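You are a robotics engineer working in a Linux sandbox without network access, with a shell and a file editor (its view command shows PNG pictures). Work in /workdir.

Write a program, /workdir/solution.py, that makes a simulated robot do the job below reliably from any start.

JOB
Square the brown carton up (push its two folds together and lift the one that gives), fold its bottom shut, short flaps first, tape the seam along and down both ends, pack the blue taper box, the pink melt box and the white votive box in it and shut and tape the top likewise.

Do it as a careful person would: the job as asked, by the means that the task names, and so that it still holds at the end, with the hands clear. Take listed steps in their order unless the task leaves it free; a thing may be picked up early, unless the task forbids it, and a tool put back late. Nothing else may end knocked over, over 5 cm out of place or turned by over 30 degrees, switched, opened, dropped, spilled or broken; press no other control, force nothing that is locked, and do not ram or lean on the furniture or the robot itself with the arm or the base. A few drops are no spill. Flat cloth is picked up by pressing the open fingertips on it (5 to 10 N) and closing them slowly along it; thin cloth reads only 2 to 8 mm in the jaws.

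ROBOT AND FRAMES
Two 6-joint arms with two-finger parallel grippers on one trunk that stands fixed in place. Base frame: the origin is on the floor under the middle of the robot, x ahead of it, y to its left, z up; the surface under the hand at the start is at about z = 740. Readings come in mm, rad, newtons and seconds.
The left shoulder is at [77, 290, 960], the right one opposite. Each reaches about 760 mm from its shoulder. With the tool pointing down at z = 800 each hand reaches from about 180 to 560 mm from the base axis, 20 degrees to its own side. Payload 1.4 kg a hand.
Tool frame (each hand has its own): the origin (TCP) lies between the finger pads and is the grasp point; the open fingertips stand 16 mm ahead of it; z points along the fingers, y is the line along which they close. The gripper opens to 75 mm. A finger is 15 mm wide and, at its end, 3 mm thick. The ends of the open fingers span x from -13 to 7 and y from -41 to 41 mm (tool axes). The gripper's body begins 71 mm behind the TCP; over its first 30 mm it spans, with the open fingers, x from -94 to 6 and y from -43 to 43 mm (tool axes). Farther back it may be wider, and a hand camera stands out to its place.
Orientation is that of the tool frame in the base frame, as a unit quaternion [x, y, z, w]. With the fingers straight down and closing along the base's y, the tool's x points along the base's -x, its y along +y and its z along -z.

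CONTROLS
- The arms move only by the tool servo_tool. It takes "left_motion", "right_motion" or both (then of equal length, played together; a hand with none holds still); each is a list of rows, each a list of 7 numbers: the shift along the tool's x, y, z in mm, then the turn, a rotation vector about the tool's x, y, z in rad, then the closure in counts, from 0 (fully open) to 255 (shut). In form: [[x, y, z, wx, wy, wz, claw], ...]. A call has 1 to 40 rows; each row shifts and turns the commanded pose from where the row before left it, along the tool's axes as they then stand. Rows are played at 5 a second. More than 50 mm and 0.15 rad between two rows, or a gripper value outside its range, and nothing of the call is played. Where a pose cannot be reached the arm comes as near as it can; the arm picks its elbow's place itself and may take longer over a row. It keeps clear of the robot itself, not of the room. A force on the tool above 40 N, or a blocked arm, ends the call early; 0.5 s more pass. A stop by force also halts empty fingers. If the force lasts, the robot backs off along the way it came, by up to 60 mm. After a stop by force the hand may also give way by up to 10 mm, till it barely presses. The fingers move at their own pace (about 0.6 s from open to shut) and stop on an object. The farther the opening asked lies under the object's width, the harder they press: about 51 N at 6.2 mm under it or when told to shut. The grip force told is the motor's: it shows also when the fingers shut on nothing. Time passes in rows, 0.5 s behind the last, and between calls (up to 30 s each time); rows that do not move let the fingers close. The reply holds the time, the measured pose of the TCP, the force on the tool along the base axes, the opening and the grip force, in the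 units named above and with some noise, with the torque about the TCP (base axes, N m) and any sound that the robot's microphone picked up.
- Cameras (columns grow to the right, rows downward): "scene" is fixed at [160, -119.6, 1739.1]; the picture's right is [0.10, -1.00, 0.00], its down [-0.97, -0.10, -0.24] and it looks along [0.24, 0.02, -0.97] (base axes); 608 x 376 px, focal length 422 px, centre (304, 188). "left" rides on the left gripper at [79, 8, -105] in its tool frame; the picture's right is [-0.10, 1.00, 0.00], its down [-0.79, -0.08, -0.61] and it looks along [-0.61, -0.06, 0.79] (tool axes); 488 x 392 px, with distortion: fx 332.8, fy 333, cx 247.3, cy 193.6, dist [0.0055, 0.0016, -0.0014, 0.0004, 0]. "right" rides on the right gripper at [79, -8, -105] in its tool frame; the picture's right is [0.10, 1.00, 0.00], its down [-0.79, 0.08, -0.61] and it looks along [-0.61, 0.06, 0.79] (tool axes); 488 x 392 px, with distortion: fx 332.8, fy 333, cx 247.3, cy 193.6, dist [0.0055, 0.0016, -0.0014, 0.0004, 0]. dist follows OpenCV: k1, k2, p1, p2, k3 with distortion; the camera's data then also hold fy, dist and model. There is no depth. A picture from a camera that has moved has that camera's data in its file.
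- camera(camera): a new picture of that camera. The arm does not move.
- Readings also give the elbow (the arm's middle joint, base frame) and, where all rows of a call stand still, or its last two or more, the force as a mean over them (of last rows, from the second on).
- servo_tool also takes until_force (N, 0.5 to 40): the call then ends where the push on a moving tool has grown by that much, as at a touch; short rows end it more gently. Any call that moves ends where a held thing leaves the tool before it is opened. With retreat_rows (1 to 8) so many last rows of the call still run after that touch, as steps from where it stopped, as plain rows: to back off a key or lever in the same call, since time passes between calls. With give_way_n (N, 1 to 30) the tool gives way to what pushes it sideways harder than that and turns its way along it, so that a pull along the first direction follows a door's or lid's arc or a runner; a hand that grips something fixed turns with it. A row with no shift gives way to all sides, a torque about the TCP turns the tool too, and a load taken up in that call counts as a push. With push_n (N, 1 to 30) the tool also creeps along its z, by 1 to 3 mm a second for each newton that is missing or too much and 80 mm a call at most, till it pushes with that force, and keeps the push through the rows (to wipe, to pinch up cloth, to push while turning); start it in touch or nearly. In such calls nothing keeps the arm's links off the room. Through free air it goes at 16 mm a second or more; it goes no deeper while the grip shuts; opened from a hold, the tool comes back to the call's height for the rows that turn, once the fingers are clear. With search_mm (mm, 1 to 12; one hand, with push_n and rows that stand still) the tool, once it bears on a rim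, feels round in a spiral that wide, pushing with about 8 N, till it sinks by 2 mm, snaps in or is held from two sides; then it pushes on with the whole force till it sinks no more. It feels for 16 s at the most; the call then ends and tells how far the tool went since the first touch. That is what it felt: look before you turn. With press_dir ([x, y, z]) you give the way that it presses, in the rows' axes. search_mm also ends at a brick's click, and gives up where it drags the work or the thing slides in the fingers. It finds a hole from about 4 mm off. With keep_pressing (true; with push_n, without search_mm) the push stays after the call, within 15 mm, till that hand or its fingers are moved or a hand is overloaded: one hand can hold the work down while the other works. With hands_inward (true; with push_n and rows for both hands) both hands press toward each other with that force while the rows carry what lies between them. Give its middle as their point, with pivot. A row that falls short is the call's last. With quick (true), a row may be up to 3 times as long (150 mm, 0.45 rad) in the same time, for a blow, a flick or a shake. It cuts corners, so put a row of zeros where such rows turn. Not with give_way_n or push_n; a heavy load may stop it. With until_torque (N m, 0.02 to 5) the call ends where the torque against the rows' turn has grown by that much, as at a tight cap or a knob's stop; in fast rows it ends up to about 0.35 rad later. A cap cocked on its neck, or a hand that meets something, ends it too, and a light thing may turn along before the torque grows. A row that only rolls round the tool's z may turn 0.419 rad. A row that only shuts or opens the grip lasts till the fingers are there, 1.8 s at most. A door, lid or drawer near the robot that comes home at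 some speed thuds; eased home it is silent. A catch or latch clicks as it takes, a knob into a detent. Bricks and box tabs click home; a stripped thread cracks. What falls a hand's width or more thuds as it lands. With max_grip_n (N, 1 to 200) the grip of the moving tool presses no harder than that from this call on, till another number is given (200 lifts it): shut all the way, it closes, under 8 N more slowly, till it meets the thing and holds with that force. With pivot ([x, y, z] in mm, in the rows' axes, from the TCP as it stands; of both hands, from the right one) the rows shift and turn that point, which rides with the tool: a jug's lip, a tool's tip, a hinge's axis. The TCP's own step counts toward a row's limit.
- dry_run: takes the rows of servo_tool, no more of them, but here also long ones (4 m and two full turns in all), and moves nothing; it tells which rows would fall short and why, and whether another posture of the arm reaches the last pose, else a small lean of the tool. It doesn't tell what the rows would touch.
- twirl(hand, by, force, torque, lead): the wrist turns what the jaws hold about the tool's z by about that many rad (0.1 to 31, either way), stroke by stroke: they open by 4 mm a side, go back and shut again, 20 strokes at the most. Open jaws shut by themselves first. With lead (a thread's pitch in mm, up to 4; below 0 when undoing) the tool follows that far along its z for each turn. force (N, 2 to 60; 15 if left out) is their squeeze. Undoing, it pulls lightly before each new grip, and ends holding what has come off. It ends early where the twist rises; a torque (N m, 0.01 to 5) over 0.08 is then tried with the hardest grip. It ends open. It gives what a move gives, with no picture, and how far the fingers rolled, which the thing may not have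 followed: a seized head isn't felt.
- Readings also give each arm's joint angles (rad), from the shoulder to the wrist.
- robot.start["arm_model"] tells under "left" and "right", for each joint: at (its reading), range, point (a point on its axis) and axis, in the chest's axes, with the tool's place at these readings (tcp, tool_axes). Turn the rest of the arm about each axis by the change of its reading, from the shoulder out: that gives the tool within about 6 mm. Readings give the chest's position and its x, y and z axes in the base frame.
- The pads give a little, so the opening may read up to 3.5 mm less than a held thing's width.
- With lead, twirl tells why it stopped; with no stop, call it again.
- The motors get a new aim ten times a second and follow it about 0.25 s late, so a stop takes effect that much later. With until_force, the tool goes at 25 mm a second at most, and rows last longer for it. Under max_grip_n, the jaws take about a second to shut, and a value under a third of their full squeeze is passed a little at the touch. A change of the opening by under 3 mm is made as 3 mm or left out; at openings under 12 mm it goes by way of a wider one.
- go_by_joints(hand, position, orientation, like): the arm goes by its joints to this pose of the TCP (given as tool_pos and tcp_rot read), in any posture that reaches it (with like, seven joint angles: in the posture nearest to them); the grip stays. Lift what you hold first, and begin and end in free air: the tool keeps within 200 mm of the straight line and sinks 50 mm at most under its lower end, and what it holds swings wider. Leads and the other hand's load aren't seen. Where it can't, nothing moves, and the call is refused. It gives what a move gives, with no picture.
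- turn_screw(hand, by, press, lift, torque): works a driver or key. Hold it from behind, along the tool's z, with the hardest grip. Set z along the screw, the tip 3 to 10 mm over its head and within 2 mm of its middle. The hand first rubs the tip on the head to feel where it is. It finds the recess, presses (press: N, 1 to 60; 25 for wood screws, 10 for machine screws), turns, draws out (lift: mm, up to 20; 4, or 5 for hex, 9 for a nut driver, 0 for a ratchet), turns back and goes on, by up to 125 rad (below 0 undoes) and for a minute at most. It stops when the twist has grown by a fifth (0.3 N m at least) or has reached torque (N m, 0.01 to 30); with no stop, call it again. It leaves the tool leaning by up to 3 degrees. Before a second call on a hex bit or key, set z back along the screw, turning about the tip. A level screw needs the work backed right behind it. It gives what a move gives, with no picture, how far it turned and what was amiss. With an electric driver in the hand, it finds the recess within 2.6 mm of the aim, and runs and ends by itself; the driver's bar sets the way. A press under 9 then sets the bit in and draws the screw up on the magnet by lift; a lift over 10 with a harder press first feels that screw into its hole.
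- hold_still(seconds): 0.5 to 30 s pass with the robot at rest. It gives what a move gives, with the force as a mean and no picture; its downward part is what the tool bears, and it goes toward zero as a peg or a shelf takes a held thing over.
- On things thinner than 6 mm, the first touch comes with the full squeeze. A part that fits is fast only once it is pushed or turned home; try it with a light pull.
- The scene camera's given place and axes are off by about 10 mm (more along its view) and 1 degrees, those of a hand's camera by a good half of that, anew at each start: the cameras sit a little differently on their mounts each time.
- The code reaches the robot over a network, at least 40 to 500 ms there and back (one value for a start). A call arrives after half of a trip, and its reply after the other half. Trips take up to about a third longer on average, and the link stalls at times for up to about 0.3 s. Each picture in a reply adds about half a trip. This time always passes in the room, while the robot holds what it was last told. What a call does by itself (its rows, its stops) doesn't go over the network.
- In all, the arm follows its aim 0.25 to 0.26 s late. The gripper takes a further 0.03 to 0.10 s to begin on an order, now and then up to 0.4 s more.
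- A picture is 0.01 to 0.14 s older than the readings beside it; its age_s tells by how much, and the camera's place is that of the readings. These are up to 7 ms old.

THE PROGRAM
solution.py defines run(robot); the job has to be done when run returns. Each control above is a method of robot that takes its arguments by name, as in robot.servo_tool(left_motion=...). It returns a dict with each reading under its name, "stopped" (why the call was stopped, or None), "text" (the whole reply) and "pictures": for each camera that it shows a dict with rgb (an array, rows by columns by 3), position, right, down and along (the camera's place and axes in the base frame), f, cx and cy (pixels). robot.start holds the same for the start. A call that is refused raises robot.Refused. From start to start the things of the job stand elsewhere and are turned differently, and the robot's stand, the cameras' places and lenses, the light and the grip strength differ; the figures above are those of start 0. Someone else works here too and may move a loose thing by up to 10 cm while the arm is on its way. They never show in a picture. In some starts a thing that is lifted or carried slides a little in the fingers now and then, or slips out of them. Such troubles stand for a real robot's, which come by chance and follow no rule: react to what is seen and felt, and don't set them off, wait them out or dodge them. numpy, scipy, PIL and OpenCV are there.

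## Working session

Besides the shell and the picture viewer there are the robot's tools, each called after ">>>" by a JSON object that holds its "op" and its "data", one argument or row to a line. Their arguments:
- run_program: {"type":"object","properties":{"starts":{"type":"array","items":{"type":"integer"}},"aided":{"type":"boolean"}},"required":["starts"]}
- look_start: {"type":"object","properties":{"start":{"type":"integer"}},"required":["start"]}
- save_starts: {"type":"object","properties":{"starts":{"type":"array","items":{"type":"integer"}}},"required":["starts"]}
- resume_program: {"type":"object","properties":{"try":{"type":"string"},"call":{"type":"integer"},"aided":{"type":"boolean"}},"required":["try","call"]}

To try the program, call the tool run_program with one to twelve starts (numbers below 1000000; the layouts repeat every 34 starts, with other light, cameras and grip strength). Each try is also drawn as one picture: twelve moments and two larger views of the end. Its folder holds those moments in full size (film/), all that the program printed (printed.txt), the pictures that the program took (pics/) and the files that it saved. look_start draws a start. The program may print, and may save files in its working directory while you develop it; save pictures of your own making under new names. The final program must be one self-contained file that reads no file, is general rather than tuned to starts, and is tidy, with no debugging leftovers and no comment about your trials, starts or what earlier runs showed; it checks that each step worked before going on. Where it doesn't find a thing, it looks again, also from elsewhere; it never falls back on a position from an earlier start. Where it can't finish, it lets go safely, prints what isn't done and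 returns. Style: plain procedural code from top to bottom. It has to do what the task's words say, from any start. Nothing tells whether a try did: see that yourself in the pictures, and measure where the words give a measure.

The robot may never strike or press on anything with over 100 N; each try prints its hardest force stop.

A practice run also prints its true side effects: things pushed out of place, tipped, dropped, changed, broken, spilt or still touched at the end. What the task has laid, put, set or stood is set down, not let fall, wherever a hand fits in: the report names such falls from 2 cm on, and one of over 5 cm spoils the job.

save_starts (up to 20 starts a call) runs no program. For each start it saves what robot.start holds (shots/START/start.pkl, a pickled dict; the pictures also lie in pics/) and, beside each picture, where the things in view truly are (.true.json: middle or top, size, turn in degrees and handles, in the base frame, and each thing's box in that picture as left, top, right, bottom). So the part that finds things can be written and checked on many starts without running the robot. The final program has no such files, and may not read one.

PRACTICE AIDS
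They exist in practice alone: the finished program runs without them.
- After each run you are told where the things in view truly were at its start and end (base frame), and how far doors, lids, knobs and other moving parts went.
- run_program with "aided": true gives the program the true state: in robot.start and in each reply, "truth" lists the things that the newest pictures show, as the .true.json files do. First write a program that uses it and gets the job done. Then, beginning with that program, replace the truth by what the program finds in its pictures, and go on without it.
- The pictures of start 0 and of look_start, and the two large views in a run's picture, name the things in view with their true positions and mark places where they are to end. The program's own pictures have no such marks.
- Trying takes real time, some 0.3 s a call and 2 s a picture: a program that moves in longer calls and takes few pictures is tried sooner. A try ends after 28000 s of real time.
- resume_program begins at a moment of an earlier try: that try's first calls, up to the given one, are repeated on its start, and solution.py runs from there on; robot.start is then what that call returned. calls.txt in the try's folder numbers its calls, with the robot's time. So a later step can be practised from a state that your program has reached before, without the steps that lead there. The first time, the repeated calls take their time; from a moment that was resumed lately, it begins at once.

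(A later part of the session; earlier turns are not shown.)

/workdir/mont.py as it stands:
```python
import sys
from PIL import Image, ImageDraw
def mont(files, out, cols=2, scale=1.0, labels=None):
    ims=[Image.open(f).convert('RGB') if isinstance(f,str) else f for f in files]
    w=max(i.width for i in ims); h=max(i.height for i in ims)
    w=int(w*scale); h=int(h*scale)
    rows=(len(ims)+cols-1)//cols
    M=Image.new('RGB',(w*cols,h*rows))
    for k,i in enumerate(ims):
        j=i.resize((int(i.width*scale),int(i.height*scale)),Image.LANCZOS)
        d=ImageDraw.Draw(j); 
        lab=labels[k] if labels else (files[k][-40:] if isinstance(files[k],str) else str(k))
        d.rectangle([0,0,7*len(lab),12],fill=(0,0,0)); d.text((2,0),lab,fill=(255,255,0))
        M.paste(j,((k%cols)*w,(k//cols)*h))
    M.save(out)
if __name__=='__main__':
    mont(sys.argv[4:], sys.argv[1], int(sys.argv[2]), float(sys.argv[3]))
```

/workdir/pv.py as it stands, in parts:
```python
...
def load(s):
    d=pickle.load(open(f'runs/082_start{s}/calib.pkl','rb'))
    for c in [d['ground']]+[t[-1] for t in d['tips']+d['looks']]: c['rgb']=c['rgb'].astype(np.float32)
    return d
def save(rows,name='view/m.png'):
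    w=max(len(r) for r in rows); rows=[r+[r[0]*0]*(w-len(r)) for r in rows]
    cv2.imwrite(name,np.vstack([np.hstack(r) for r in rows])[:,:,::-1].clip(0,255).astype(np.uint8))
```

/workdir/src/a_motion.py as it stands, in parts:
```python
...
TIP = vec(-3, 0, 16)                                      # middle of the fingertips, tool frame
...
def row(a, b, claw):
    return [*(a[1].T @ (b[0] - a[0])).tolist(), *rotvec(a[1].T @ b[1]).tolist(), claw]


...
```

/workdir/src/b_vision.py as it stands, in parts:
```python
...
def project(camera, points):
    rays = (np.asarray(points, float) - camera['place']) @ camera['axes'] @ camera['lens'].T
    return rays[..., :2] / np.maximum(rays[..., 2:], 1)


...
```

```bash
cd /workdir && cat src/c_steps.py
```

```text
# ---------------------------------------------------------------- the carton

LENGTH, WIDTH, DEPTH, FLAP, BOARD = 210.0, 150.0, 101.0, 75.0, 3.5


def sides(carton):
    """Directions along the standing carton (toward the left arm) and across it (toward the robot)."""
    return heading(carton['yaw']), heading(carton['yaw'] + 90)


def hinge(carton, name):
    """Middle of an upper flap's crease and the way in which the flap folds."""
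    along, across = sides(carton)
    sign = 1 if name.startswith('near') else -1
    top = vec(*carton['middle'][:2], carton['rim'])
    if name.endswith('end'):
        return top + along * sign * LENGTH / 2 - Z * BOARD, -sign * heading(carton['yaw'] + carton['shear'])
    return top + heading(carton['yaw'] + 90 + carton['shear']) * sign * WIDTH / 2, -sign * across


def drag_flat(flat, middle, yaw):
    """Slides the flat carton with a fingertip of each hand pressing on it."""
    def spot(hand, share):
        turned = flat['yaw'] + wrap(yaw - flat['yaw']) * share
        return flat['middle'] + (middle - flat['middle']) * share + about(Z, turned) @ spots[hand]

    def touch(hand, share, height, force=None, offset=0):
        point = spot(hand, share) + Z * height + offset
        out = heading(bearing(point - shoulder(hand)))
        return way(point, nearest(hand, point, frame(-Z, -out)), force, 0)

    across = about(Z, -(flat['yaw'] + wrap(yaw - flat['yaw']) / 2)) @ Y
    across = across * min(125 / max(abs(across[0]), 1e-3), 100 / max(abs(across[1]), 1e-3))
    spots = dict(left=across, right=-across)
    for hand in HANDS:
        travel(hand, touch(hand, 0, 50))
    move({hand: [touch(hand, 0, 14)] for hand in HANDS}, tries=1)
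    play({hand: [touch(hand, 0, 9, -Z * 3), touch(hand, 0, 9, -Z * 8)] for hand in HANDS}, shift=5)
    lag = {hand: level(place(hand)) - level(spot(hand, 0)) for hand in HANDS}
    for shares in ((0.25, 0.5), (0.75, 1), (1,), (1,)):
        missing = {hand: level(spot(hand, shares[-1]) + lag[hand]) - level(place(hand)) for hand in HANDS}
        if shares == (1,) and max(map(norm, missing.values())) < 8:
            break
        for hand in HANDS:
            adopt(hand, [Z])
        play({hand: [touch(hand, share, 9, unit(missing[hand]) * 2.5 - Z * 8, lag[hand]) for share in shares] for hand in HANDS}, shift=12)
    for hand in HANDS:
        adopt(hand, [Z])
    tips = {hand: place(hand) + Z * 45 for hand in HANDS}
    play({hand: [way(tips[hand], nearest(hand, tips[hand], pose(hand)[1]))] for hand in HANDS}, shift=15)
    park()


def pin_lower_layer(flat):
    """Stands the left fingertip on the lower flap, where it outreaches the upper one or that has risen from it."""
    right, ahead = heading(flat['yaw']), heading(flat['yaw'] + 90)
    tilt = 38 if flat['open'] > 17 else 30
    pin = frame(right * sin(14) - Z * cos(tilt) + ahead * sin(tilt), ahead * 0.42 - right)
    edge = flat['middle'] - right * 60 - ahead * (DEPTH / 2 + FLAP)
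    if flat['open'] > 17:
        travel('left', way(edge - ahead * 25 + Z * 50, pin, gap=0))
        move(dict(left=[way(edge + ahead * 6 + Z * 20, pin)]), tries=2)
        play(dict(left=[way(edge + ahead * 13 + Z * 3.5, pin, -Z * force) for force in (2, 7, 14)]), shift=6)
        return edge + ahead * 13 + Z * 3.5, pin

    spot = flat['middle'] - right * 50 + ahead * 45
    down = nearest('right', spot + Z * 45, frame(-Z - right * 0.45, right))
    travel('right', way(spot + Z * 75, down, gap=0))
    travel('left', way(edge - ahead * 20 + Z * 50, pin, gap=0))
    move(dict(left=[way(edge - ahead * 20 + Z * 17, pin)], right=[way(spot + Z * 18, down)]), tries=1)
    foot = edge - ahead * 20 + Z * 3
    play(dict(left=[way(foot, pin, -Z * force) for force in (3, 8, 12)],
              right=[way(spot + Z * 9, down, -Z * force) for force in (3, 10, 19)]), shift=6)
    pressed = place('left')[2]
    play(dict(left=[way(foot, pin, -Z * 4), way(foot, pin, -Z * 1.5)]))
    edge[2] = place('left')[2]
    adopt('left', [Z])
    play(dict(left=[way(edge - ahead * 6, pin, -Z), way(edge, pin, ahead * 3.5 - Z / 2)]), shift=4)
    edge = edge + ahead * ((place('left') - edge) @ ahead)
    for attempt in range(4):
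        adopt('left', [ahead])
        play(dict(left=[way(edge + Z * 7 + ahead * 4, pin, ahead * 3.5 + Z)]), shift=3)
        if place('left')[2] - edge[2] > 5:
            break
    play(dict(left=[way(edge + Z * 5 + ahead * 6, pin, ahead * 4)]), shift=5)
    seat = edge + Z * 3.5 + ahead * 6
    play(dict(left=[way(seat, pin, ahead * push - Z * force) for push, force in ((4, 2), (4.5, 5), (4, 8), (2.5, 14))]), shift=3)
    print('    dz', place('left')[2] - pressed)
    lift_off('right', 40)
    return (seat, pin) if 1.5 < place('left')[2] - pressed < 6.5 else None


def square_up(flat):
    """Holds the lower layer down with a fingertip, pushes the far fold toward the other and lifts it."""
    right, ahead = heading(flat['yaw']), heading(flat['yaw'] + 90)
    crease = flat['middle'] + right * 35

    def fold(angle, force=0.0, out=0, up=0):
        radius = np.interp(angle, [0, 15, 45], [148, 148, 132]) + out
        lean = np.interp(angle, [0, 15, 60], [25, 25, 50])
        point = crease + right * radius * cos(angle) + Z * (radius * sin(angle) + up)
        R = frame(-right * sin(lean) - Z * cos(lean), -ahead) @ about(Z, np.interp(angle, [75, 120], [0, -35]))
        return way(point - ahead * np.interp(angle, [15, 90], [55, 62]), R, -right * force, 0)

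    def lift(*stations):
        for angle, force in stations:
            hold = way(seat, pin, ahead * 1.5 + right * min(angle / 15, 3) - Z * min(14 + angle / 6, 19))
            if not play(dict(right=[fold(angle, force)], left=[hold]), shift=7, rest=0):
                return False
        return place('left')[2] > foot[2] - 3.5 and norm(place('left') - foot) < 25

    def show(tag): print('    ', tag, ints(10 * (place('left') - foot)), ints(place('right')), end=''); state()
    seated = pin_lower_layer(flat)
    if seated:
        (seat, pin), foot = seated, place('left')
        first = flat['open'] - 4 if flat['open'] > 17 else 0
        travel('right', fold(first, out=22, up=45))
        move(dict(right=[fold(first, out=22, up=0 if first else 12)]), tries=1)
        if not first:
            play(dict(right=[fold(0, out=20, up=-2)]), shift=8)
            play(dict(right=[fold(0, 2, out=-4), fold(0, 4, out=-4)]), shift=6); show('touch')
            crease = crease + right * ((place('right') - crease) @ right - 148)
            adopt('right', [right, Z])
            play(dict(right=[fold(*step) for step in ((0, 4.5), (4, 4.5), (8, 4.5), (16, 4))]), shift=6)
        reached = first
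        for angles in ((25, 35), (45, 55), (65, 75), (85, 95), (105, 115, 125), (135, 143, 150)):
            if angles[-1] > first:
                good = lift(*[(angle, np.interp(angle, [25, 45], [3, 1.5])) for angle in angles if angle > first]); show(angles[-1])
                reached = angles[-1]
                if not good:
                    break
        play(dict(right=[fold(angle) for angle in range(reached, reached // 3, -10)]), shift=15)
        p, R = pose('right')
        move(dict(right=[(p + right * 20 + Z * 10, R), (p + right * 40 + Z * 30, R), (p + right * 60 + Z * 60, R)]), rest=0)
    p, R = pose('left')
    move(dict(left=[(p + Z * 12, R), (p + Z * 28 - ahead * 22, R), (p + Z * 90 - ahead * 28 - right * 60, R)]), rest=0)


def stand_up(edge, inward, middle, yaw, tall, camera):
    """Takes the lying carton by the edge of its upper flap and stands it with that flap on top.

    `inward` points from that edge into the carton; the flap ends on the carton's side toward `yaw`.
    """
    def hold(crease, azimuth, pitch, back=0, gap=None):
        down = heading(azimuth) * cos(pitch) - Z * sin(pitch)
        side = heading(azimuth + 90 * camera)
        fingers = down * cos(30) - side * sin(30)
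        return way(crease - down * 42 + side * 15 - fingers * back, frame(fingers, side), gap=gap, on=0 * TIP)

    start, azimuth = edge + inward * FLAP, bearing(inward)
    end = vec(*middle[:2], TABLE + tall) + heading(yaw) * (WIDTH / 2 + 2)
    travel('right', hold(start + Z * 10, azimuth, 26, 105, 75))
    move(dict(right=[hold(start - Z * 20, azimuth, 26, 70)]), tries=1)
    move(dict(right=[hold(start - Z * 16, azimuth, 26, 40), hold(start - Z * 8, azimuth, 26)]), tries=1)
    play(dict(right=[hold(start - Z * 4, azimuth, 26, gap=37), hold(start, azimuth, 26, gap=0)]), rest=4, max_grip_n=200)
    state('pinched')
    path = []
    for share, pitch, height in ((0.05, 40, 225), (0.2, 60, 248), (0.4, 85, tall + 49), (0.6, 96, tall + 24), (1, 96, tall + 14)):
        crease = level(start + (end - start) * share) + Z * height
        path.append(hold(crease, azimuth + wrap(yaw - azimuth) * share, pitch))
    play(dict(right=path), shift=20)
    play(dict(right=[hold(end, yaw, 92)]), shift=8)
    grip('right', 45)
    lift_off('right', 75)


def carry(carton, middle, yaw):
    """Slides the open carton to another place, holding it by its near long flap."""
    def hold(share, up=0, gap=None):
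        turned = carton['yaw'] + wrap(yaw - carton['yaw']) * share
        point = (level(carton['middle'] + (middle - carton['middle']) * share) + heading(turned + 90) * (WIDTH / 2 + 2)
                 + Z * (carton['rim'] - TABLE + 48 + up))
        return way(point, nearest('right', point, frame(-Z, camera * heading(turned)), 0 * TIP), gap=gap, on=0 * TIP)

    camera = np.sign(heading(carton['yaw'] + wrap(yaw - carton['yaw']) / 2) @ (shoulder('right') - middle))
    travel('right', hold(0, 65, 56), tries=1)
    move(dict(right=[hold(0)]), tries=1)
    if grip('right', 0) > 1:
        move(dict(right=[hold(0.5, 2), hold(1, 2)]), tries=1, shift=15)
    grip('right', 40)
    lift_off('right', 75)


def nip(point, yaw, tilt, roll, gap, out=0, force=0, lift=0):
    """Waypoints for both hands with their fingertips on the carton's long walls, on either side of a point."""
    along, ways = heading(yaw), {}
    for hand, outward in (('left', np.cross(along, Z)), ('right', np.cross(Z, along))):
        tip = point + outward * (WIDTH / 2 + BOARD + 3 + out)
        R = frame(-outward * cos(tilt) - Z * sin(tilt), Z * sin(roll) + along * cos(roll))
        ways[hand] = [way(tip, nearest(hand, tip, R, margin=5 + tilt / 6), Z * lift - outward * force, gap)]
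    return ways


def align(carton, middle, yaw):
    """Slides and turns the closed carton between the open fingers of both hands."""
    start, end = carton['middle'] + Z * 115, middle + Z * 115
    for hand in HANDS:
        travel(hand, nip(start + Z * 25, carton['yaw'], 30, 90, 60, 40)[hand][0])
    move(nip(start, carton['yaw'], 30, 90, 60, 12), tries=1)
    for turned, shifted in ((0, 0), (0.33, 0), (0.67, 0), (1, 0.2), (1, 1)):
        play(nip(start + (end - start) * shifted, carton['yaw'] + (yaw - carton['yaw']) * turned, 30, 90, 60, 0, 5), shift=10, rest=0)
    play(nip(end, yaw, 30, 90, 60), shift=5)
    move(nip(end + Z * 10, yaw, 30, 90, 60, 40))


def turn_over(carton):
    """Nips the carton under its middle of mass, lifts it, lets it swing over and sets it down."""
    yaw = carton['yaw']
    point = carton['middle'] + heading(yaw) * 2
    def show(t):
        snap('scene'); T = DEV['seen']; r = vec(*DEV['truth']['brown carton']['centre'])
        print('  ', t, ints(place('left')), ints(place('right')), ints(LINK['now']['left_ft_force']), ints(LINK['now']['right_ft_force']), ints(r), DEV['truth']['brown carton']['yaw'], DEV['truth']['brown carton']['tilt'], [(k[13:], ints(T[k]['centre'])) for k in T if k.endswith(('left wall', 'right wall'))])
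    move(nip(point + Z * 125, yaw, 14, 0, 0, 35))
    move(nip(point + Z * 80, yaw, 9, 0, 0, 10), tries=1)
    for force in (2, 11):
        play(nip(point + Z * 80, yaw, 9, 0, 0, 0, force), shift=5)
    show('nipped')
    for up, tilt, roll in ((130, 9, 0), (175, 9, 0), (175, 9, 45), (175, 9, 90), (140, 9, 95), (112, 11, 95), (98, 15, 95), (80, 17, 95)):
        play(nip(point + Z * up, yaw, tilt, roll, 0, 0, 11, 0.7 * (up > 120)), shift=8, turn=0.08); show((up, roll))
    play(nip(point + Z * 95, yaw, 17, 95, 0), shift=5)
    move(nip(point + Z * 125, yaw, 25, 90, 0, 45), shift=15); show('free')


def lift_off(hand, rise):
    """Raises the hand straight up."""
    point, R = place(hand), pose(hand)[1]
    move({hand: [way(point + Z * up, nearest(hand, point + Z * up, R)) for up in (rise / 3, rise * 2 / 3, rise)]})


RAMP = vec(-25, 0, -3)   # on the sloping back of the shut fingers


def fold_flap(hand, carton, name):
    """Presses a standing flap over by its edge with the sloping back of the fingers, then flat with their tips."""
    crease, inward = hinge(carton, name)
    short = name.endswith('end')
    if not short:
        crease = crease + sides(carton)[0] * 25

    def at(point, tilt, force=None, on=RAMP):
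        return way(point, nearest(hand, point, frame(-Z * cos(tilt) - inward * sin(tilt), -inward), on), force, 0, on)

    def edge(angle):
        return crease + inward * (76 * sin(angle) - 2 * cos(angle)) + Z * (76 * cos(angle) + 2 * sin(angle))

    tilt = 37 if short else 33
    travel(hand, at(edge(0) - inward * 8 + Z * 34, tilt))
    move({hand: [at(edge(0) - inward * 8 + Z * 10, tilt)]}, tries=1)
    for angle, push, press in ((0, 1, 4), (14, 2, 8), (28, 2, 8), (42, 2, 8), (56, 1, 8), (70, 0, 9)):
        move({hand: [at(edge(angle), tilt, inward * push - Z * press)]}, shift=8)
    tip = level(place(hand)) + Z * (crease[2] - TABLE)
    for up, lean, press in ((8, 5, 10), (0, 11, 11), (-10, 17, 10), (-16, 22, 8))[:4 if short else 2]:
        adopt(hand, [Z])
        play({hand: [at(tip + Z * up, tilt - lean, -Z * press, TIP)]}, shift=8)
    move({hand: [at(tip + Z * 15 - inward * 5, 20, -Z * 2, TIP), at(tip + Z * 45 - inward * 12, 20, None, TIP),
                 at(tip + Z * 105 - inward * 15, 15, None, TIP)]}, shift=10, rest=0)


def crease_flap(carton, name):
    """Squeezes a half-folded short flap toward the inside of its wall, so that it stays down."""
    crease, inward = hinge(carton, name)
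    across = unit(np.cross(Z, inward))
    across = across * np.sign(across @ sides(carton)[1])

    def at(outer, gap, up, press=0):
        point = crease + inward * (gap / 2 - outer) + across * 42 + Z * up
        return way(point, nearest('right', point, frame(across * 0.08 - Z, across)), -Z * press, gap)

    travel('right', at(15, 58, 95))
    move(dict(right=[at(15, 58, 50)]), tries=1)
    for step in ((15, 58, 28, 2), (15, 58, 8, 6), (14, 57, -12, 7), (9, 50, -30, 6), (6, 44, -44, 4)):
        adopt('right', [Z])
        play(dict(right=[at(*step)]), shift=8)
    for gap in (34, 24):
        adopt('right', [Z])
        play(dict(right=[at(5, gap, -46, 3)]), rest=3, max_grip_n=25)
    move(dict(right=[at(6, 36, -44, 2), at(8, 44, -30, 1), at(10, 50, -10), at(12, 52, 30), at(12, 52, 100)]), shift=10, rest=0)


def shove_contents(carton, spread=True):
    """Pushes the upper boxes from the far end under the near flap, out of the far flap's way."""
    crease, inward = hinge(carton, 'far end')
    across = sides(carton)[1]

    def at(inside, height, lean, gap=0, push=0):
        point = level(crease + inward * inside + across * 34) + Z * height
        R = frame(across * 0.08 - Z * cos(lean) - inward * sin(lean), across)
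        return way(point, nearest('right', point, R), inward * push, gap)

    travel('right', at(45, 200, 15))
    move(dict(right=[at(30, 140, 25), at(12, 95, 28)]), tries=1); state('above')
    move(dict(right=[at(7, 70, 28), at(7, 52, 28)]), tries=1); snap('right'); state('in')
    for step in ((16, 54, 24, 20, 1), (26, 58, 22, 45, 1), (40, 62, 20, 75, 1)) if spread else ((30, 52, 20, 0, 2), (55, 52, 10, 0, 3), (80, 52, 5, 0, 3)):
        move(dict(right=[at(*step)]), shift=6, rest=2); snap('right'); state(str(step))
    move(dict(right=[at(50, 75, 10, 20), at(55, 130, 5, 0), at(55, 200, 5)]), shift=15)


def hold_shut(carton):
    """Presses both long flaps flat with the left fingers astride the seam, and keeps them so."""
    along = sides(carton)[0]
    point = vec(*carton['middle'][:2], carton['rim']) + along * 55
    R = frame(-along * sin(35) - Z * cos(35), along)
    travel('left', way(point + Z * 100, R, gap=75))
    move(dict(left=[way(point + Z * 60, R)]), tries=2)
    for height, gap, force in ((42, 70, 4), (30, 58, 10), (18, 46, 12), (8, 40, 13), (4, 40, 15)):
        move(dict(left=[way(point + Z * height, R, -Z * force, gap)]), shift=8, rest=2)


# ---------------------------------------------------------------- the boxes

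SIZES = {'blue': (165, 48, 26), 'pink': (105, 52, 34), 'white': (125, 44, 40)}


def on_box(box, grasp, up=0.0, gap=None):
    """The left fingers astride a box; the grasp gives their place along it and their tilt toward that end."""
    ahead, pitch = grasp
    along = heading(box['yaw'])
    point = box['middle'] + along * ahead + Z * (max(SIZES[box['name']][2] - 20, 9) + up)
    R = frame(along * sin(pitch) - Z * cos(pitch), along)
    return way(point, nearest('left', point, R, weights=(3, 1, 3), margin=5), gap=gap)


def take_box(box, grasp):
    length, width, height = SIZES[box['name']]
    travel('left', on_box(box, grasp, 65, 75), tries=1)
    move(dict(left=[on_box(box, grasp)]), tries=2, shift=15)
    held = abs(grip('left', 0, 25) - width) < 7
    p, R = pose('left')
    inside = [(*(R.T @ (box['middle'] + heading(box['yaw']) * share * (length / 2 - 22) + Z * height / 2 - p)), 32) for share in (-1, 0, 1)]
    HAND['left'].update(load=(Z * 1.5, np.array(inside[1][:3])), held=inside)
    move(dict(left=[on_box(box, grasp, 70)]), shift=15)
    return held


def let_go(box, grasp):
    HAND['left'].update(load=None, held=[])
    grip('left', SIZES[box['name']][1] + 7)


def lay_box(box, grasp):
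    travel('left', on_box(box, grasp, 60))
    move(dict(left=[on_box(box, grasp, 12)]), tries=1)
    move(dict(left=[on_box(box, grasp, -1)]), shift=6)
    let_go(box, grasp)
    move(dict(left=[on_box(box, grasp, 65)]))


def hook_box(box):
    """Draws a box nearer with the fingertips behind its far side."""
    length, width, height = SIZES[box['name']]
    out = heading(bearing(box['middle'] - shoulder('left')))
    along, across = (v * np.sign(v @ out) for v in (heading(box['yaw']), heading(box['yaw'] + 90)))
    for back in np.linspace(0, length / 2 - 16, 5):
        spot = box['middle'] - along * back + across * (width / 2 + 20)
        if norm(spot - level(shoulder('left'))) < 700:
            break

    def at(pull, up):
        point = spot - unit(across + out) * pull + Z * up
        return way(point, nearest('left', point, frame(-Z, np.cross(Z, out)), weights=(1, 1, 0.5), margin=5), gap=0)

    travel('left', at(25, height + 45))
    move(dict(left=[at(0, height + 12), at(0, height - 14)]), tries=1, shift=12)
    move(dict(left=[at(90, height - 16)]), shift=10)
    move(dict(left=[at(82, height + 10), at(85, height + 60)]))


def pack_box(box, grasp, carton, first=None):
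    """Lowers the held box to its place in the carton; it may go down at `first` and slide over from there."""
    start = box if first is None else dict(box, middle=first)
    clear = carton['rim'] + FLAP + 20 - box['middle'][2]
    travel('left', on_box(start, grasp, clear), tries=1); snap('left'); state('over')
    for up in np.linspace(clear, 6, 5)[1:]:
        move(dict(left=[on_box(start, grasp, up)]), shift=12); snap('left'); state('up %d' % up)
    if first is not None:
        move(dict(left=[on_box(box, grasp, 5)]), shift=8, tries=1)
    move(dict(left=[on_box(box, grasp, 0)]), shift=8)
    let_go(box, grasp); snap('left', 'scene'); state('laid')
    for up in np.linspace(0, clear, 4)[1:]:
        move(dict(left=[on_box(box, grasp, up)]), shift=15, rest=0)


# ---------------------------------------------------------------- the tape gun
# Its frame: origin in the roller, x along the handle toward the roller, y toward the roll of tape.

def on_handle(back, tilt, camera, up=0):
    """Where the tool holds the handle, in the gun's frame; camera is 1 for the camera toward the roller."""
    return vec(-back, 35, up), frame(vec(sin(tilt), 0, -cos(tilt)), camera * vec(cos(tilt), 0, sin(tilt)))


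def holding(gun, grasp, back=0, gap=None):
    R = gun[1] @ grasp[1]
    return way(gun[0] + gun[1] @ grasp[0] - R[:, 2] * back, R, gap=gap, on=0 * TIP)


def shift_gun(gun, goal):
    """Lays the gun down in another pose."""
    grasp = on_handle(205, 0, -1)
    travel('right', holding(gun, grasp, 75, 60))
    move(dict(right=[holding(gun, grasp)]), tries=2)
    grip('right', 0)
    play(dict(right=[holding(gun, grasp, 22), holding(goal, grasp, 22)]))
    play(dict(right=[holding(goal, grasp)]), shift=10)
    grip('right', 60)
    lift_off('right', 90)


def take_gun(gun):
    grasp = on_handle(210, 20, 1, 6)
    travel('right', holding(gun, grasp, 90, 60))
    move(dict(right=[holding(gun, grasp)]), tries=2)
    grip('right', 0)
    inside = [(*(grasp[1].T @ (vec(x, y, 0) - grasp[0])), r) for x, y, r in ((-280, 35, 22), (-109, 62, 60), (-50, 20, 32), (0, 0, 28))]
    HAND['right'].update(load=(Z * 4, np.array(inside[1][:3])), held=inside)
    p, R = holding(gun, grasp)[:2]
    play(dict(right=[(p + Z * 90, R)]))
    return grasp


def lay_gun(gun, grasp):
    p, R = holding(gun, grasp)[:2]
    travel('right', (p + Z * 70, R))
    move(dict(right=[(p + Z * 15, R)]), tries=1)
    HAND['right'].update(load=None, held=[])
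    play(dict(right=[(p, R)]), shift=6)
    grip('right', 60)
    move(dict(right=[holding(gun, grasp, 90)]))


def steady(carton):
    """Moves the left hand from the seam onto the far long flap, where it holds the carton down."""
    along, across = sides(carton)
    point, R = place('left'), pose('left')[1]
    move(dict(left=[way(point, R), way(point + Z * 25 + along * 10, R, gap=0)]), shift=10)
    point = vec(*carton['middle'][:2], carton['rim'] + BOARD / 2) + along * 45 - across * 58
    R = nearest('left', point, frame(-0.45 * along + 0.5 * across - 0.7 * Z, along))
    move(dict(left=[way(point + Z * 25, R), way(point + Z * 6, R)]), tries=1)
    play(dict(left=[way(point, R, -Z * 4)]))
    adopt('left', [Z])
    play(dict(left=[way(point, R, -Z * force) for force in (9, 14, 18)]))


def tape_seam(carton, grasp):
    """Rolls tape up the far end, along the seam and down the near end, and cuts it."""
    along, across = sides(carton)
    top = vec(*carton['middle'][:2], carton['rim'] + BOARD / 2)
    roller = grasp[1].T @ -grasp[0]
    wall, deck = LENGTH / 2 + BOARD + 12.5, 12.5

    def at(ahead, up, slope, push=0.0, press=0.0):
        nose = -(along * cos(slope) + Z * sin(slope))
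        R = frame(np.cross(nose, Z * cos(slope) - along * sin(slope)), nose) @ grasp[1]
        return way(top + along * ahead + Z * up, R, along * push - Z * press, on=roller)

    def show(station):
        P = place('right', roller) - top; print('   #%d' % DEV['n'], station, ints((P @ along, P @ across, P[2])), ints(10 * vec((top - top0) @ along, (top - top0) @ across, (top - top0)[2])), end='')
        t = DEV['seen'].get('green tape gun'); c = true_carton()
        if t:
            G = pose('right')[1] @ grasp[1].T; d = vec(*t['centre']) - place('right', roller) - G @ vec(-141, 52, 0); print(' true', ints((d @ along, d @ across, d[2])), ints(((c['middle'] - top0) @ along, (c['middle'] - top0) @ across, c['yaw'] - carton['yaw'])), end='')
        print(); keep()

    def roll(*stations):
        for station in stations:
            adopt('right', [along, Z], roller)
            play(dict(right=[at(*station)]), shift=6, turn=0.05); show(station)

    def fly(*stations):
        for station in stations:
            move(dict(right=[at(*station)]), shift=8); show(station)

    def beyond(direction, distance):
        return direction * ((place('right', roller) - top) @ direction - distance)

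    top0 = top
    travel('right', at(-wall - 10, 45, 84))
    move(dict(right=[at(-wall - 10, 22, 84)]), tries=2); snap('left', 'scene'); show('look')
    fly((-wall - 32, 10, 86), (-wall - 32, -55, 86), (-wall - 25, -55, 86))
    roll((-wall, -55, 86, 1), (-wall, -55, 86, 3.5))
    shift = beyond(along, -wall + 2); top = top + shift
    roll((-wall, -55, 86, 4.5), (-wall, -37, 86, 4.5, -1), (-wall, -19, 86, 4.5, -1), (-wall - 3, -8, 85), (-wall - 3, 24, 80))
    fly((-84, 24, 76)); snap('left')
    roll((-84, deck, 76, 0, 2), (-84, deck, 76, 0, 4))
    top = top + beyond(Z, deck)
    roll((-84, deck, 76, 0, 5), (-62, deck, 78, 1, 5), (-40, deck, 78, 1, 5)); snap('left')
    steady(carton)
    for ahead, slope in ((-15, 75), (15, 68), (45, 55), (65, 45), (78, 38)):
        roll((ahead, deck, slope, 0, 5))
        top = top + beyond(Z, deck - 2) * 0.7
    snap('left', 'scene')
    top = top - shift * 0.35
    for ahead in (86, 93, 99, 105):
        if (place('right', roller) - top) @ along < 93:
            roll((ahead, deck, 36, 0, 5))
    snap('left', 'scene')
    roll((96, deck + 3, 36))
    fly((96, deck + 6, 36), (wall + 12, deck + 4, 34), (wall + 12, -13, 34))
    roll((wall, -13, 34, -1.5), (wall, -13, 34, -3.5))
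    top = top + beyond(along, wall - 2); snap('left')
    roll((wall, -13, 34, -4.5), (wall, -32, 34, -4.5, 1), (wall, -52, 34, -4.5, 1), (wall, -52, 48, -3), (wall + 20, -52, 50))
    fly((wall + 20, 50, 50))
```

```bash
cd /workdir && cat src/b_vision.py src/dev.py src/dev2.py; echo ------; cat body.py; echo -----; cat body_main.py; echo -----; cat body_turn.py; echo -----; cat body_pack.py; echo ----; cat pv.py off.py mock.py
```

```text
# ---------------------------------------------------------------- pictures

def shoot(name):
    """A new picture with its camera's data; the scene camera's place is the corrected one."""
    view = call('camera', camera=name)['pictures'][name]
    return camera_of(view, name)


def camera_of(view, name):
    camera = dict(rgb=np.asarray(view['rgb'], np.float32), place=vec(*view['position']),
                  axes=np.column_stack([view['right'], view['down'], view['along']]),
                  lens=np.array([[view['f'], 0, view['cx']], [0, view.get('fy', view['f']), view['cy']], [0, 0, 1]]))
    if any(view.get('dist', ())):
        camera['rgb'] = cv2.undistort(camera['rgb'], camera['lens'], vec(*view['dist']))
    return dict(camera, **ROOM.get('scene', {})) if name == 'scene' else camera


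def project(camera, points):
    rays = (np.asarray(points, float) - camera['place']) @ camera['axes'] @ camera['lens'].T
    return rays[..., :2] / np.maximum(rays[..., 2:], 1)


def sample(image, pixels):
    """The image's values at any array of pixel places; zero outside it."""
    pixels = np.asarray(pixels, np.float32)
    flat = pixels.reshape(-1, 2)
    flat = np.vstack([flat, np.zeros((-len(flat) % 1024, 2), np.float32)]).reshape(-1, 1024, 2)
    values = cv2.remap(image, flat, None, cv2.INTER_LINEAR).reshape(-1, *image.shape[2:])
    return values[:pixels.size // 2].reshape(pixels.shape[:-1] + image.shape[2:])


def sight(camera, point, middles, radii):
    """By how much the line of sight to a point passes some balls."""
    ray = unit(point - camera['place'])
    return (np.linalg.norm(np.cross(middles - point, ray), axis=1) - radii).min()


def showing_pose(camera, hand, point, swing, roll):
    """The most upright pose near the wanted swing and roll that shows the fingertips at a point to a camera."""
    out = bearing(point - shoulder(hand))
    choices = [(tilt, s, r) for tilt in (30, 45, 60, 75) for s in range(-90, 91, 30) for r in range(-90, 91, 45)]
    for tilt, s, r in sorted(choices, key=lambda c: c[0] + abs(c[1] - swing) + abs(c[2] - roll) / 2):
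        R = frame(heading(out + s) * sin(tilt) - Z * cos(tilt), -heading(out + s)) @ about(Z, r)
        if abs(R[:, 2] @ unit(point - camera['place'])) > cos(45):
            continue
        q = best_posture(hand, point, R, TIP, (1, 1, 1), 8)
        p, R = forward(hand, q)[:2]
        middles, radii = balls(hand, q, 0)
        far = np.linalg.norm(middles - point, axis=1) > 50
        if (abs(R[:, 2] @ unit(point - camera['place'])) < cos(45) and clearance(hand, q, 0) > 30
                and sight(camera, point, middles[far], radii[far]) > 22):
            return way(p + R @ TIP, R, gap=0)
    return None


# ======== dev harness
import pickle, glob, os, json, time, sys
np.set_printoptions(precision=1, suppress=True, linewidth=170)
DEV = dict(n=0, states={}, truth={}, seen={}, loud=0)
def ints(v): return '(' + ','.join('%d' % round(a) for a in v) + ')'
def notes(r):
    return ' | '.join(l for l in r['text'].split('\n') if l and not l.startswith(('stops so far', 'left_', 'right_', 'time_s', 'chest', 'left joints', 'right joints', 'truth')))
def _truth(r):
    if isinstance(r.get('truth'), list):
        DEV['seen'] = {t['name']: t for t in r['truth']}; DEV['truth'].update(DEV['seen'])
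def keep():
    DEV['states'][DEV['n']] = pickle.dumps((HAND, ROOM, {k: v for k, v in LINK['now'].items() if k not in ('pictures', 'arm_model')}, DEV['truth']))
def dump():
    keep(); pickle.dump(dict(states=DEV['states'], arm=ARM, log=DEV.get('log')), open('states.pkl', 'wb')); json.dump(DEV.get('marks', []), open('marks.json', 'w'))
_call = call
def call(control, **kw):
    if 'before' in DEV and DEV['before'] != DEV['n']: pass
    r = _call(control, **kw); DEV['n'] += 1; _truth(r)
    if control != 'camera' and notes(r): print('   #%d' % DEV['n'], notes(r)[:200])
    return r
_play = play
def play(ways, *a, **kw):
    if not DEV.get('inmove'): keep()
    before = {h: dict(HAND[h], m=joints(h)) for h in ways}
    ok = _play(ways, *a, **kw); keep()
    for h in ways: DEV.setdefault('log', []).append((DEV['n'], h, ok, all(s['push'] is None or norm(s['push'][0]) < 0.01 for s in (before[h], HAND[h])), HAND[h]['load'] is None, before[h]['q'], before[h]['m'], before[h]['trail'], HAND[h]['q'], HAND[h]['trail'], joints(h), kw.get('rest', 1)))
    if DEV['loud']:
        out = '#%d' % DEV['n']
        for h in ways:
            q, Q = pose(h); p, R = ways[h][-1][:2]
            out += ' %s %s e%s r%s F%s w%.0f' % (h[0].upper(), ints(p + R @ TIP), ints(q + Q @ TIP - p - R @ TIP), ints(np.degrees(rotvec(Q @ R.T))), ints(LINK['now'][h + '_ft_force']), opening(h))
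        print(out, end=''); state()
    return ok
def state(tag=''):
    out = ' ' + (tag and '#%d %ds %s' % (DEV['n'], LINK['now']['time_s'], tag))
    for k, t in sorted(DEV['seen'].items()):
        if k == 'brown carton': out += ' root%s y%d t%d' % (ints(t['centre']), t['yaw'], t['tilt'])
        elif k.startswith('brown carton') and 'now' in t and abs(t['now']) > 2.5 and 'back wall' not in k: out += ' %s=%d' % (''.join(w[0] for w in k.split()[2:]), t['now'])
        elif 'gun' in k and DEV.get('gun') or ' box' in k and DEV.get('boxes'): out += ' %s%s y%d t%d' % (k[0].upper(), ints(t['centre']), t['yaw'], t['tilt'])
    print(out); keep()
def sig(r): return [round(r['time_s'], 1)] + [round(v) for v in [*r['left_tool_pos'], *r['right_tool_pos']]]
def mark(name):
    call('hold_still', seconds=0.5); DEV.setdefault('marks', []).append((name, DEV['n'], sig(LINK['now']))); state('== ' + name)
def stages(robot, *steps, first=None, last=None):
    at = None
    if robot.start.get('time_s', 0) > 0:
        me = np.array(sig(robot.start)); best = None
        for f in sorted(glob.glob('/workdir/runs/*/marks.json'))[-150:]:
            for name, n, s in json.load(open(f)):
                d = np.abs(me - s) @ ([5] + [1] * 6)
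                if best is None or d < best[0]: best = d, f.split('/')[-2], name, n
        print('resumed', best); begin(robot, best[1], best[3]); at = best[2]
    else: begin(robot)
    at = first or at
    for step in steps:
        if at and step.__name__ != at: continue
        if not at: mark(step.__name__)
        at = None; step(); dump()
        if step.__name__ == last: break
    mark(steps[steps.index(step) + 1].__name__ if step is not steps[-1] else 'end')
def begin(robot, run=None, n=0):
    LINK.update(robot=robot, now=robot.start); DEV['n'] = n
    if run:
        old = pickle.load(open(glob.glob('/workdir/runs/%s*' % run)[0] + '/states.pkl', 'rb'))
        ARM.update(old['arm']); DEV['states'] = {k: v for k, v in old['states'].items() if k <= n}
        if n not in DEV['states']: print('WARNING: state of call', max(DEV['states']))
        hand, room, now, DEV['truth'] = pickle.loads(DEV['states'][max(DEV['states'])]); HAND.update(hand); ROOM.update(room)
        if 'left_tool_pos' not in robot.start: LINK['now'] = now
    else: load_arms(robot.start)
    _truth(robot.start)
def run(robot):
    import traceback
    try: body(robot)
    except Exception: print(" <- ".join("%s:%d" % (f.name, f.lineno) for f in traceback.extract_tb(sys.exc_info()[2])[::-1]), repr(sys.exc_info()[1]))
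    dump()
def snap(*names):
    for n in names: call('camera', camera=n)
    keep()
def ang(n): return DEV['truth'].get('brown carton ' + n, {}).get('now')
def true_shear(): return ang('left wall') if 'brown carton left wall' in DEV['seen'] else ang('right wall') if 'brown carton right wall' in DEV['seen'] else 180 - (ang('back wall') or 178)
def true_carton():
    t = DEV['truth']['brown carton']; e = heading(t['yaw']); phi = true_shear(); r = vec(*t['centre'])
    up = r[2] < 830
    d = about(Z, -phi if up else phi) @ e; k = np.cross(Z, e) * (-1 if up else 1)
    c = r + d * 75 + k * 1.75
    yaw = 135 + wrap(t['yaw'] - 135, 180)
    return dict(middle=level(c), yaw=yaw, shear=wrap(bearing(d) - yaw - 90, 180), rim=r[2] + 50.5)
def true_gun():
    t = DEV['truth']['green tape gun']
    return vec(*t['centre']) + about(Z, t['yaw']) @ vec(141, -52, 0), about(Z, t['yaw'])
def true_flat():
    t = DEV['truth']['brown carton']
    return dict(middle=level(vec(*t['centre']) + heading(t['yaw']) * 75), yaw=t['yaw'], open=true_shear())
def true_lying():
    t = DEV['truth']['brown carton']; e = heading(t['yaw']); a = np.cross(Z, e); phi = true_shear()
    return vec(*t['centre']) + Z * (3.5 + 150 * sin(phi)) + e * 150 * cos(phi) - a * 125.5, a
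def standing():
    c = true_carton(); ROOM['blocks'] = [(c['middle'], heading(c['yaw']), (118, 88), c['rim'] + 77)]; return c
if os.environ.get('MOCK'):
    def true_lying(): return vec(315, -45, 893), X
    def true_carton(): return dict(middle=vec(*DEV.get('mc', (450, -120)), 740), yaw=DEV.get('me', 145), shear=0, rim=916 if not ROOM.get('upright') else 843)
def whole(h,q,gap=None):
    P,r=balls(h,q,gap); pts=forward(h,q)[2]
    return np.vstack([P,[pts[1]+(pts[2]-pts[1])*t for t in (0,0.33,0.66,1)]]),np.r_[r,[50]*4]
def apart(A,B): return (np.linalg.norm(A[0][:,None]-B[0][None],axis=2)-A[1][:,None]-B[1][None]).min()
def margin(h,q):
    rng=ARM[h]['range']; return np.degrees(np.minimum(q-rng[:,0]-[0,0,0.35,0,0,0],rng[:,1]-q)).min()
def shelf(h,q):
    P,r=balls(h,q); out=np.column_stack([P[:,0]-160,P[:,2]-870])
    return (np.linalg.norm(np.maximum(out,0),axis=1)+np.minimum(out.max(axis=1),0)-r).min()
if os.environ.get('MOCK'):
    _plan=plan
    def plan(ways,*a):
        st=_plan(ways,*a); n=len(next(iter(st.values()))); worst=[1e3,1e3,1e3]
        for i in range(1,n):
            q={h:(st[h][i]['q'] if h in st else HAND[h]['q']) for h in HANDS}
            worst=np.minimum(worst,[apart(whole('left',q['left']),whole('right',q['right'])),min(shelf(h,q[h]) for h in st),min(margin(h,q[h]) for h in st)])
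        if worst[0]<25 or worst[1]<10 or worst[2]<3:
            import traceback
            print('CHECK #%d'%DEV['n'],'apart %d shelf %d margin %d'%tuple(worst),[('%s:%d'%(f.name,f.lineno)) for f in traceback.extract_stack() if f.name not in('play','move','plan','travel')][-1])
        return st
def peek(hand, target, frm, dist=260):
    """camera of hand looks at target from direction frm"""
    cam = vec(79, 8 if hand == 'left' else -8, -105); look = unit(vec(-0.61, 0, 0.79)); best = None
    for roll in range(0, 360, 30):
        z = -unit(frm); C = frame(z, np.cross(z, Z) + 1e-3 * X) @ about(Z, roll); R = C @ frame(look, X).T
        p = target + unit(frm) * dist - R @ cam; q = posture(hand, p, R)
        if q is not None and clearance(hand, q) > 15 and (best is None or margin(hand, q) > best[0]): best = margin(hand, q), p, R
    if best is None: return print('no peek')
    travel(hand, best[1:]); snap(hand)
def true_box(name):
    t = [v for k, v in DEV['truth'].items() if k.startswith(name) and k.endswith('box')][0]
    c = level(t['centre']); az = bearing(c - shoulder('left'))
    return dict(name=name, middle=c, yaw=az + 180 + wrap(t['yaw'] - az, 180))
def contents():
    c = true_carton(); a, b = sides(c)
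    print('    contents', [(k[0], ints(((vec(*t['centre']) - c['middle']) @ a, (vec(*t['centre']) - c['middle']) @ b, t['foot_top_z'][0], t['foot_top_z'][1], wrap(t['yaw'] - c['yaw'], 180), t['tilt']))) for k, t in DEV['seen'].items() if k.endswith(' box')], ints(c['middle'][:2]), '%d' % c['yaw'])
if os.environ.get('MOCK'):
    _command = command
    def command(hand, q, trail, push):
        load, HAND[hand]['load'] = HAND[hand]['load'], None; out = _command(hand, q, trail, None); HAND[hand]['load'] = load; return out
------
def body(robot):
    begin(robot); park(); camera = shoot('scene'); out = dict(ground=camera, tips=[], truth=dict(DEV['truth']), looks=[])
    for hand, side in (('left', 1), ('right', -1)):
        for x, y, z, swing, roll in ((400, 170, 860, 0, 0), (480, 60, 950, 60, 90), (400, -30, 860, -60, -90), (520, 200, 880, -60, 0), (420, 100, 960, 60, 0), (500, -20, 860, 0, 90), (380, 230, 940, 0, -90), (450, 120, 850, 60, -90)):
            end = showing_pose(camera, hand, vec(x, side * y - 30, z), swing * side, roll * side)
            if end is None: print('none', hand, x, y, z); continue
            travel(hand, end); out['tips'].append((hand, joints(hand), pose(hand), shoot('scene')))
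        park(hand)
    for point, R in ((vec(300, 140, 990), frame(-Z, -Y)), (vec(420, 120, 900), frame(-Z, -X))):
        travel('left', way(point, nearest('left', point, R), gap=75)); out['looks'].append((joints('left'), pose('left'), shoot('left')))
    park()
    point = vec(450, -440, 900); travel('right', way(point, nearest('right', point, frame(-Z, -X)), gap=75)); out['looks'].append((joints('right'), pose('right'), shoot('right')))
    out['truth2'] = dict(DEV['truth'])
    for c in [camera] + [t[-1] for t in out['tips'] + out['looks']]: c['rgb'] = c['rgb'].astype(np.uint8)
    pickle.dump(out, open('calib.pkl', 'wb'))
-----
def body(robot):
    CX = 420; DEV.update(mc=(CX, -85), me=125); MOCK = os.environ.get('MOCK')
    TC, TE = (435, -100), 143
    def s_drag():
        park(); snap('scene'); drag_flat(true_flat(), vec(470, -135, 740), -93); snap('scene')
    def s_square():
        for attempt in range(3):
            square_up(true_flat() if not MOCK else dict(middle=vec(470,-135,740),yaw=-93,open=attempt*25))
            flat = true_flat(); ROOM['blocks'] = [(flat['middle'] + Y * 75, Y, (140, 130), 900)]
            park(); snap('scene'); state('squared')
            if true_shear() > 75: break
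    def s_stand():
        stand_up(*true_lying(), vec(CX, -85, 740), 125 + 90, 176, -1); snap('scene'); standing(); park(); snap('scene')
    def s_short():
        for name in ('near end', 'far end'):
            fold_flap('right', standing(), name); snap('right'); state(name)
            crease_flap(standing(), name); park(); snap('scene'); state('creased')
    def s_long():
        carry(standing(), vec(*TC, 740), TE); DEV.update(mc=TC, me=TE); park(); snap('scene'); state('carried')
        for name in ('far side', 'near side'):
            fold_flap('left', standing(), name); park(); snap('scene'); state(name)
    def s_hold():
        DEV.update(mc=TC, me=TE); hold_shut(standing())
    def s_gun():
        c = true_carton(); ROOM['blocks'] = [(c['middle'], heading(c['yaw']), (110, 80), c['rim'] + 5)]
        gun = vec(462, -443, 769) + about(Z, 6) @ vec(141, -52, 0), about(Z, 6); ROOM['home'] = gun
        roll = vec(425, -415, 769); G = about(Z, 68); goal = roll - G @ vec(-109, 62, 0), G
        shift_gun(gun, goal); snap('right'); DEV['gun'] = 1; state('gun')
        if 'green tape gun' in DEV['seen'] and not MOCK: goal = true_gun()
        ROOM['gun'] = goal; ROOM['grasp'] = take_gun(goal); snap('right'); state('taken')
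    def s_tape():
        DEV.update(mc=TC, me=TE); ROOM['carton'] = true_carton()
        tape_seam(ROOM['carton'], ROOM['grasp'])
    def end():
        c = ROOM['carton']; along, across = sides(c); p, R = pose('right')
        move(dict(right=[(p + along * 25, R), (p + along * 25 + Z * 100, R)]), shift=10); lift_off('left', 60); snap('scene')
        park('left'); lay_gun(ROOM['gun'], ROOM['grasp']); park(); snap('scene')
        top = vec(*c['middle'][:2], c['rim'])
        peek('left', top + along * 105 - Z * 30, along + Z * 0.8 - across * 0.3); park()
        peek('right', top - along * 105 - Z * 30, -along + Z * 0.9 + across * 0.6); park()
    stages(robot, s_drag, s_square, s_stand, s_short, s_long, s_hold, s_gun, s_tape, end)
-----
def body(robot):
    begin(robot, '063', 234); DEV.update(mc=(420, -122), me=148)
    snap('scene'); c = true_carton(); ROOM['blocks'] = [(c['middle'], heading(c['yaw']), (110, 80), 920)]
    align(c, vec(425, -50, 740), 180); snap('scene'); state('aligned'); DEV.update(mc=(435, -60), me=177)
    c = true_carton(); print(c)
    turn_over(c); ROOM['upright'] = 1
    standing(); park(); snap('scene'); mark('upright')
-----
def body(robot):
    begin(robot, '074', 275); ROOM['upright'] = 1; DEV.update(mc=(434, -38), me=176, boxes=1)
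    def take(name, grasp):
        box = true_box(name); room = clearance('left', posture('left', *on_box(box, grasp, 40)[:2]), 75); print(name, 'clear', room)
        if room < 0 and not os.environ.get('MOCK'): raise Trouble('near')
        take_box(box, grasp)
    snap('scene')
    carry(standing(), vec(440, -130, 740), 180); DEV.update(mc=(440, -130), me=180); park(); snap('scene'); standing()
    take('pink', (0, 0)); lay_box(dict(name='pink', middle=vec(315, 420, 740), yaw=270), (0, 0)); snap('left')
    take('blue', (0, 0)); lay_box(dict(name='blue', middle=vec(390, 240, 740), yaw=180), (0, 0)); park(); snap('scene')
    carry(standing(), vec(415, -25, 740), 230); DEV.update(mc=(415, -25), me=50); park(); snap('scene'); mark('carried'); standing()
    for name in ('blue', 'pink', 'white'):
        c = standing(); c['yaw'] = 50 + wrap(c['yaw'] - 50, 180); along, across = sides(c)
        grasp = (15, 15) if name == 'blue' else (30, 4)
        take(name, grasp)
        if name == 'blue': pack_box(dict(name=name, middle=c['middle'] + Z * 8, yaw=c['yaw']), grasp, c)
        if name == 'pink': pack_box(dict(name=name, middle=c['middle'] - along * 40 + Z * 34, yaw=c['yaw'] + 90), grasp, c)
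        if name == 'white': pack_box(dict(name=name, middle=c['middle'] + along * 2 + Z * 34, yaw=c['yaw'] + 90), grasp, c, c['middle'] + along * 25 + Z * 34)
        park(); snap('scene'); contents(); mark(name)
----
exec(open('off.py').read())
S=(0,2,4,12,19,20,22,23,25,26,27,46)
def load(s):
    d=pickle.load(open(f'runs/082_start{s}/calib.pkl','rb'))
    for c in [d['ground']]+[t[-1] for t in d['tips']+d['looks']]: c['rgb']=c['rgb'].astype(np.float32)
    return d
def save(rows,name='view/m.png'):
    w=max(len(r) for r in rows); rows=[r+[r[0]*0]*(w-len(r)) for r in rows]
    cv2.imwrite(name,np.vstack([np.hstack(r) for r in rows])[:,:,::-1].clip(0,255).astype(np.uint8))
"""offline use of the sources"""
import pickle,glob,os

for f in sorted(glob.glob('/workdir/src/[a-d]_*.py'))+['/workdir/src/dev.py','/workdir/src/dev2.py']: exec(open(f).read())
class Rb: start=pickle.load(open('/workdir/shots/18/start.pkl','rb'))
begin(Rb)
def states(run): return pickle.load(open(glob.glob('/workdir/runs/%s*'%run)[0]+'/states.pkl','rb'))['states']
def at_call(run,n):
    st=states(run); H,room,now,DEV['truth']=pickle.loads(st[max(k for k in st if k<=n)]); DEV['seen']=DEV['truth']
    HAND.update(H); ROOM.update(room); LINK['now']=now
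"""mock.py START | RUN CALL : runs solution.py on a kinematic stand-in (no physics)."""
import sys,glob,pickle,os,runpy,numpy as np,kin,lay,traceback
from scipy.spatial.transform import Rotation as Rot
class Mock:
    class Refused(Exception): pass
    def __init__(s,start,run=None,n=0):
        s.M,s.start=kin.load(start); s.q={h:s.M[h]['at'].copy() for h in s.M}; s.truth=list(lay.things(start).values()); s.t=0; s.claw={h:0 for h in s.M}
        s.pics=s.start['pictures']
        if run:
            st=pickle.load(open(run+'/states.pkl','rb'))['states']; H,room,now,truth=pickle.loads(st[max(k for k in st if k<=n)])
            s.q={h:H[h]['q'] for h in H}; s.cmd={h:H[h]['aim'] for h in H}; s.claw={h:H[h]['claw'] for h in H}
            s.truth=[dict(v,name=k) for k,v in truth.items()]
            s.t=now['time_s']; s.start=s.reply(); s.start.update({k:now[k] for k in ('left_tool_pos','right_tool_pos')})
        else:
            s.cmd={h:kin.fk(s.M[h],s.q[h])[:2] for h in s.M}; s.start=dict(s.start,truth=s.truth)
    def reply(s):
        r=dict(time_s=s.t,stopped=None,text='',pictures={},truth=s.truth)
        for h in s.M:
            p,R=kin.fk(s.M[h],s.q[h])[:2]
            r.update({h+'_tool_pos':p.tolist(),h+'_tcp_rot':Rot.from_matrix(R).as_quat().tolist(),h+'_ft_force':[0,0,0],h+'_moment':[0,0,0],h+'_gripper_width':75-s.claw[h]/255*75,h+'_finger_force':0,h+'_joint angles':np.insert(s.q[h],2,0).tolist()})
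        return r
    def servo_tool(s,**kw):
        LAG=np.radians([0.4,1.0,1.05,1.3,1.0,0.85])
        for h in s.M:
            rows=kw.get(h+'_motion') or []
            assert len(rows)<=40
            for r in rows:
                assert np.linalg.norm(r[:3])<=50 and np.linalg.norm(r[3:6])<=0.15 and 0<=r[6]<=255,r
                p,R=s.cmd[h]; s.cmd[h]=(p+R@r[:3],R@Rot.from_rotvec(r[3:6]).as_matrix()); s.claw[h]=r[6]
                q,e=kin.ik(s.M[h],*s.cmd[h],s.q[h])
                if e>3: print('MOCK: out of reach',h,s.cmd[h][0],e)
                s.q[h]=np.clip(s.q[h],q-LAG,q+LAG)
        s.t+=0.8+0.2*max(len(kw.get(h+'_motion') or []) for h in s.M)
        return s.reply()
    def hold_still(s,seconds): s.t+=seconds; return s.reply()
    def camera(s,camera): return dict(pictures={camera:s.pics[camera]},text='',truth=s.truth)
if len(sys.argv)>2:
    run=glob.glob('/workdir/runs/%s*'%sys.argv[1])[0]; r=Mock(int(run.split('start')[1])%34,run,int(sys.argv[2]))
else: r=Mock(int(sys.argv[1]))
os.makedirs('/tmp/mock',exist_ok=True); os.chdir('/tmp/mock'); os.environ['MOCK']='1'
runpy.run_path('/workdir/solution.py')['run'](r); print('MOCK END, time %.0f'%r.t)
```

```bash
cd /workdir && cat > t12.py <<'EOF'
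exec(open('pv.py').read())
rows=[]
for s in (0,4,22,27,46,19):
    d=load(s); row=[]
    for hand,q,(p,R),cam in d['tips'][::2]:
        u=project(cam,p+R@TIP); x,y=int(u[0]),int(u[1])
        im=cv2.copyMakeBorder(cam['rgb'],40,40,40,40,cv2.BORDER_CONSTANT)[y+10:y+70,x+10:x+70]
        im=cv2.resize(im,None,fx=3,fy=3,interpolation=cv2.INTER_CUBIC)
        cv2.circle(im,(int((u[0]-x+30.5)*3),int((u[1]-y+30.5)*3)),2,(255,0,0),-1)
        row.append(im)
    rows.append(row)
save(rows)
EOF
python t12.py; python mont.py view/m2.png 2 1 runs/082_start0/pics/001_scene.png runs/082_start27/pics/001_scene.png 2>&1 | tail -1; ls runs/082_start0/pics | head -30
```

```text
FileNotFoundError: [Errno 2] No such file or directory: 'runs/082_start0/pics/001_scene.png'
000_left.json
000_left.png
000_right.json
000_right.png
000_scene.json
000_scene.png
003_scene.json
003_scene.png
005_scene.json
005_scene.png
007_scene.json
007_scene.png
010_scene.json
010_scene.png
012_scene.json
012_scene.png
015_scene.json
015_scene.png
018_scene.json
018_scene.png
021_scene.json
021_scene.png
023_scene.json
023_scene.png
027_scene.json
027_scene.png
030_scene.json
030_scene.png
033_scene.json
033_scene.png
```

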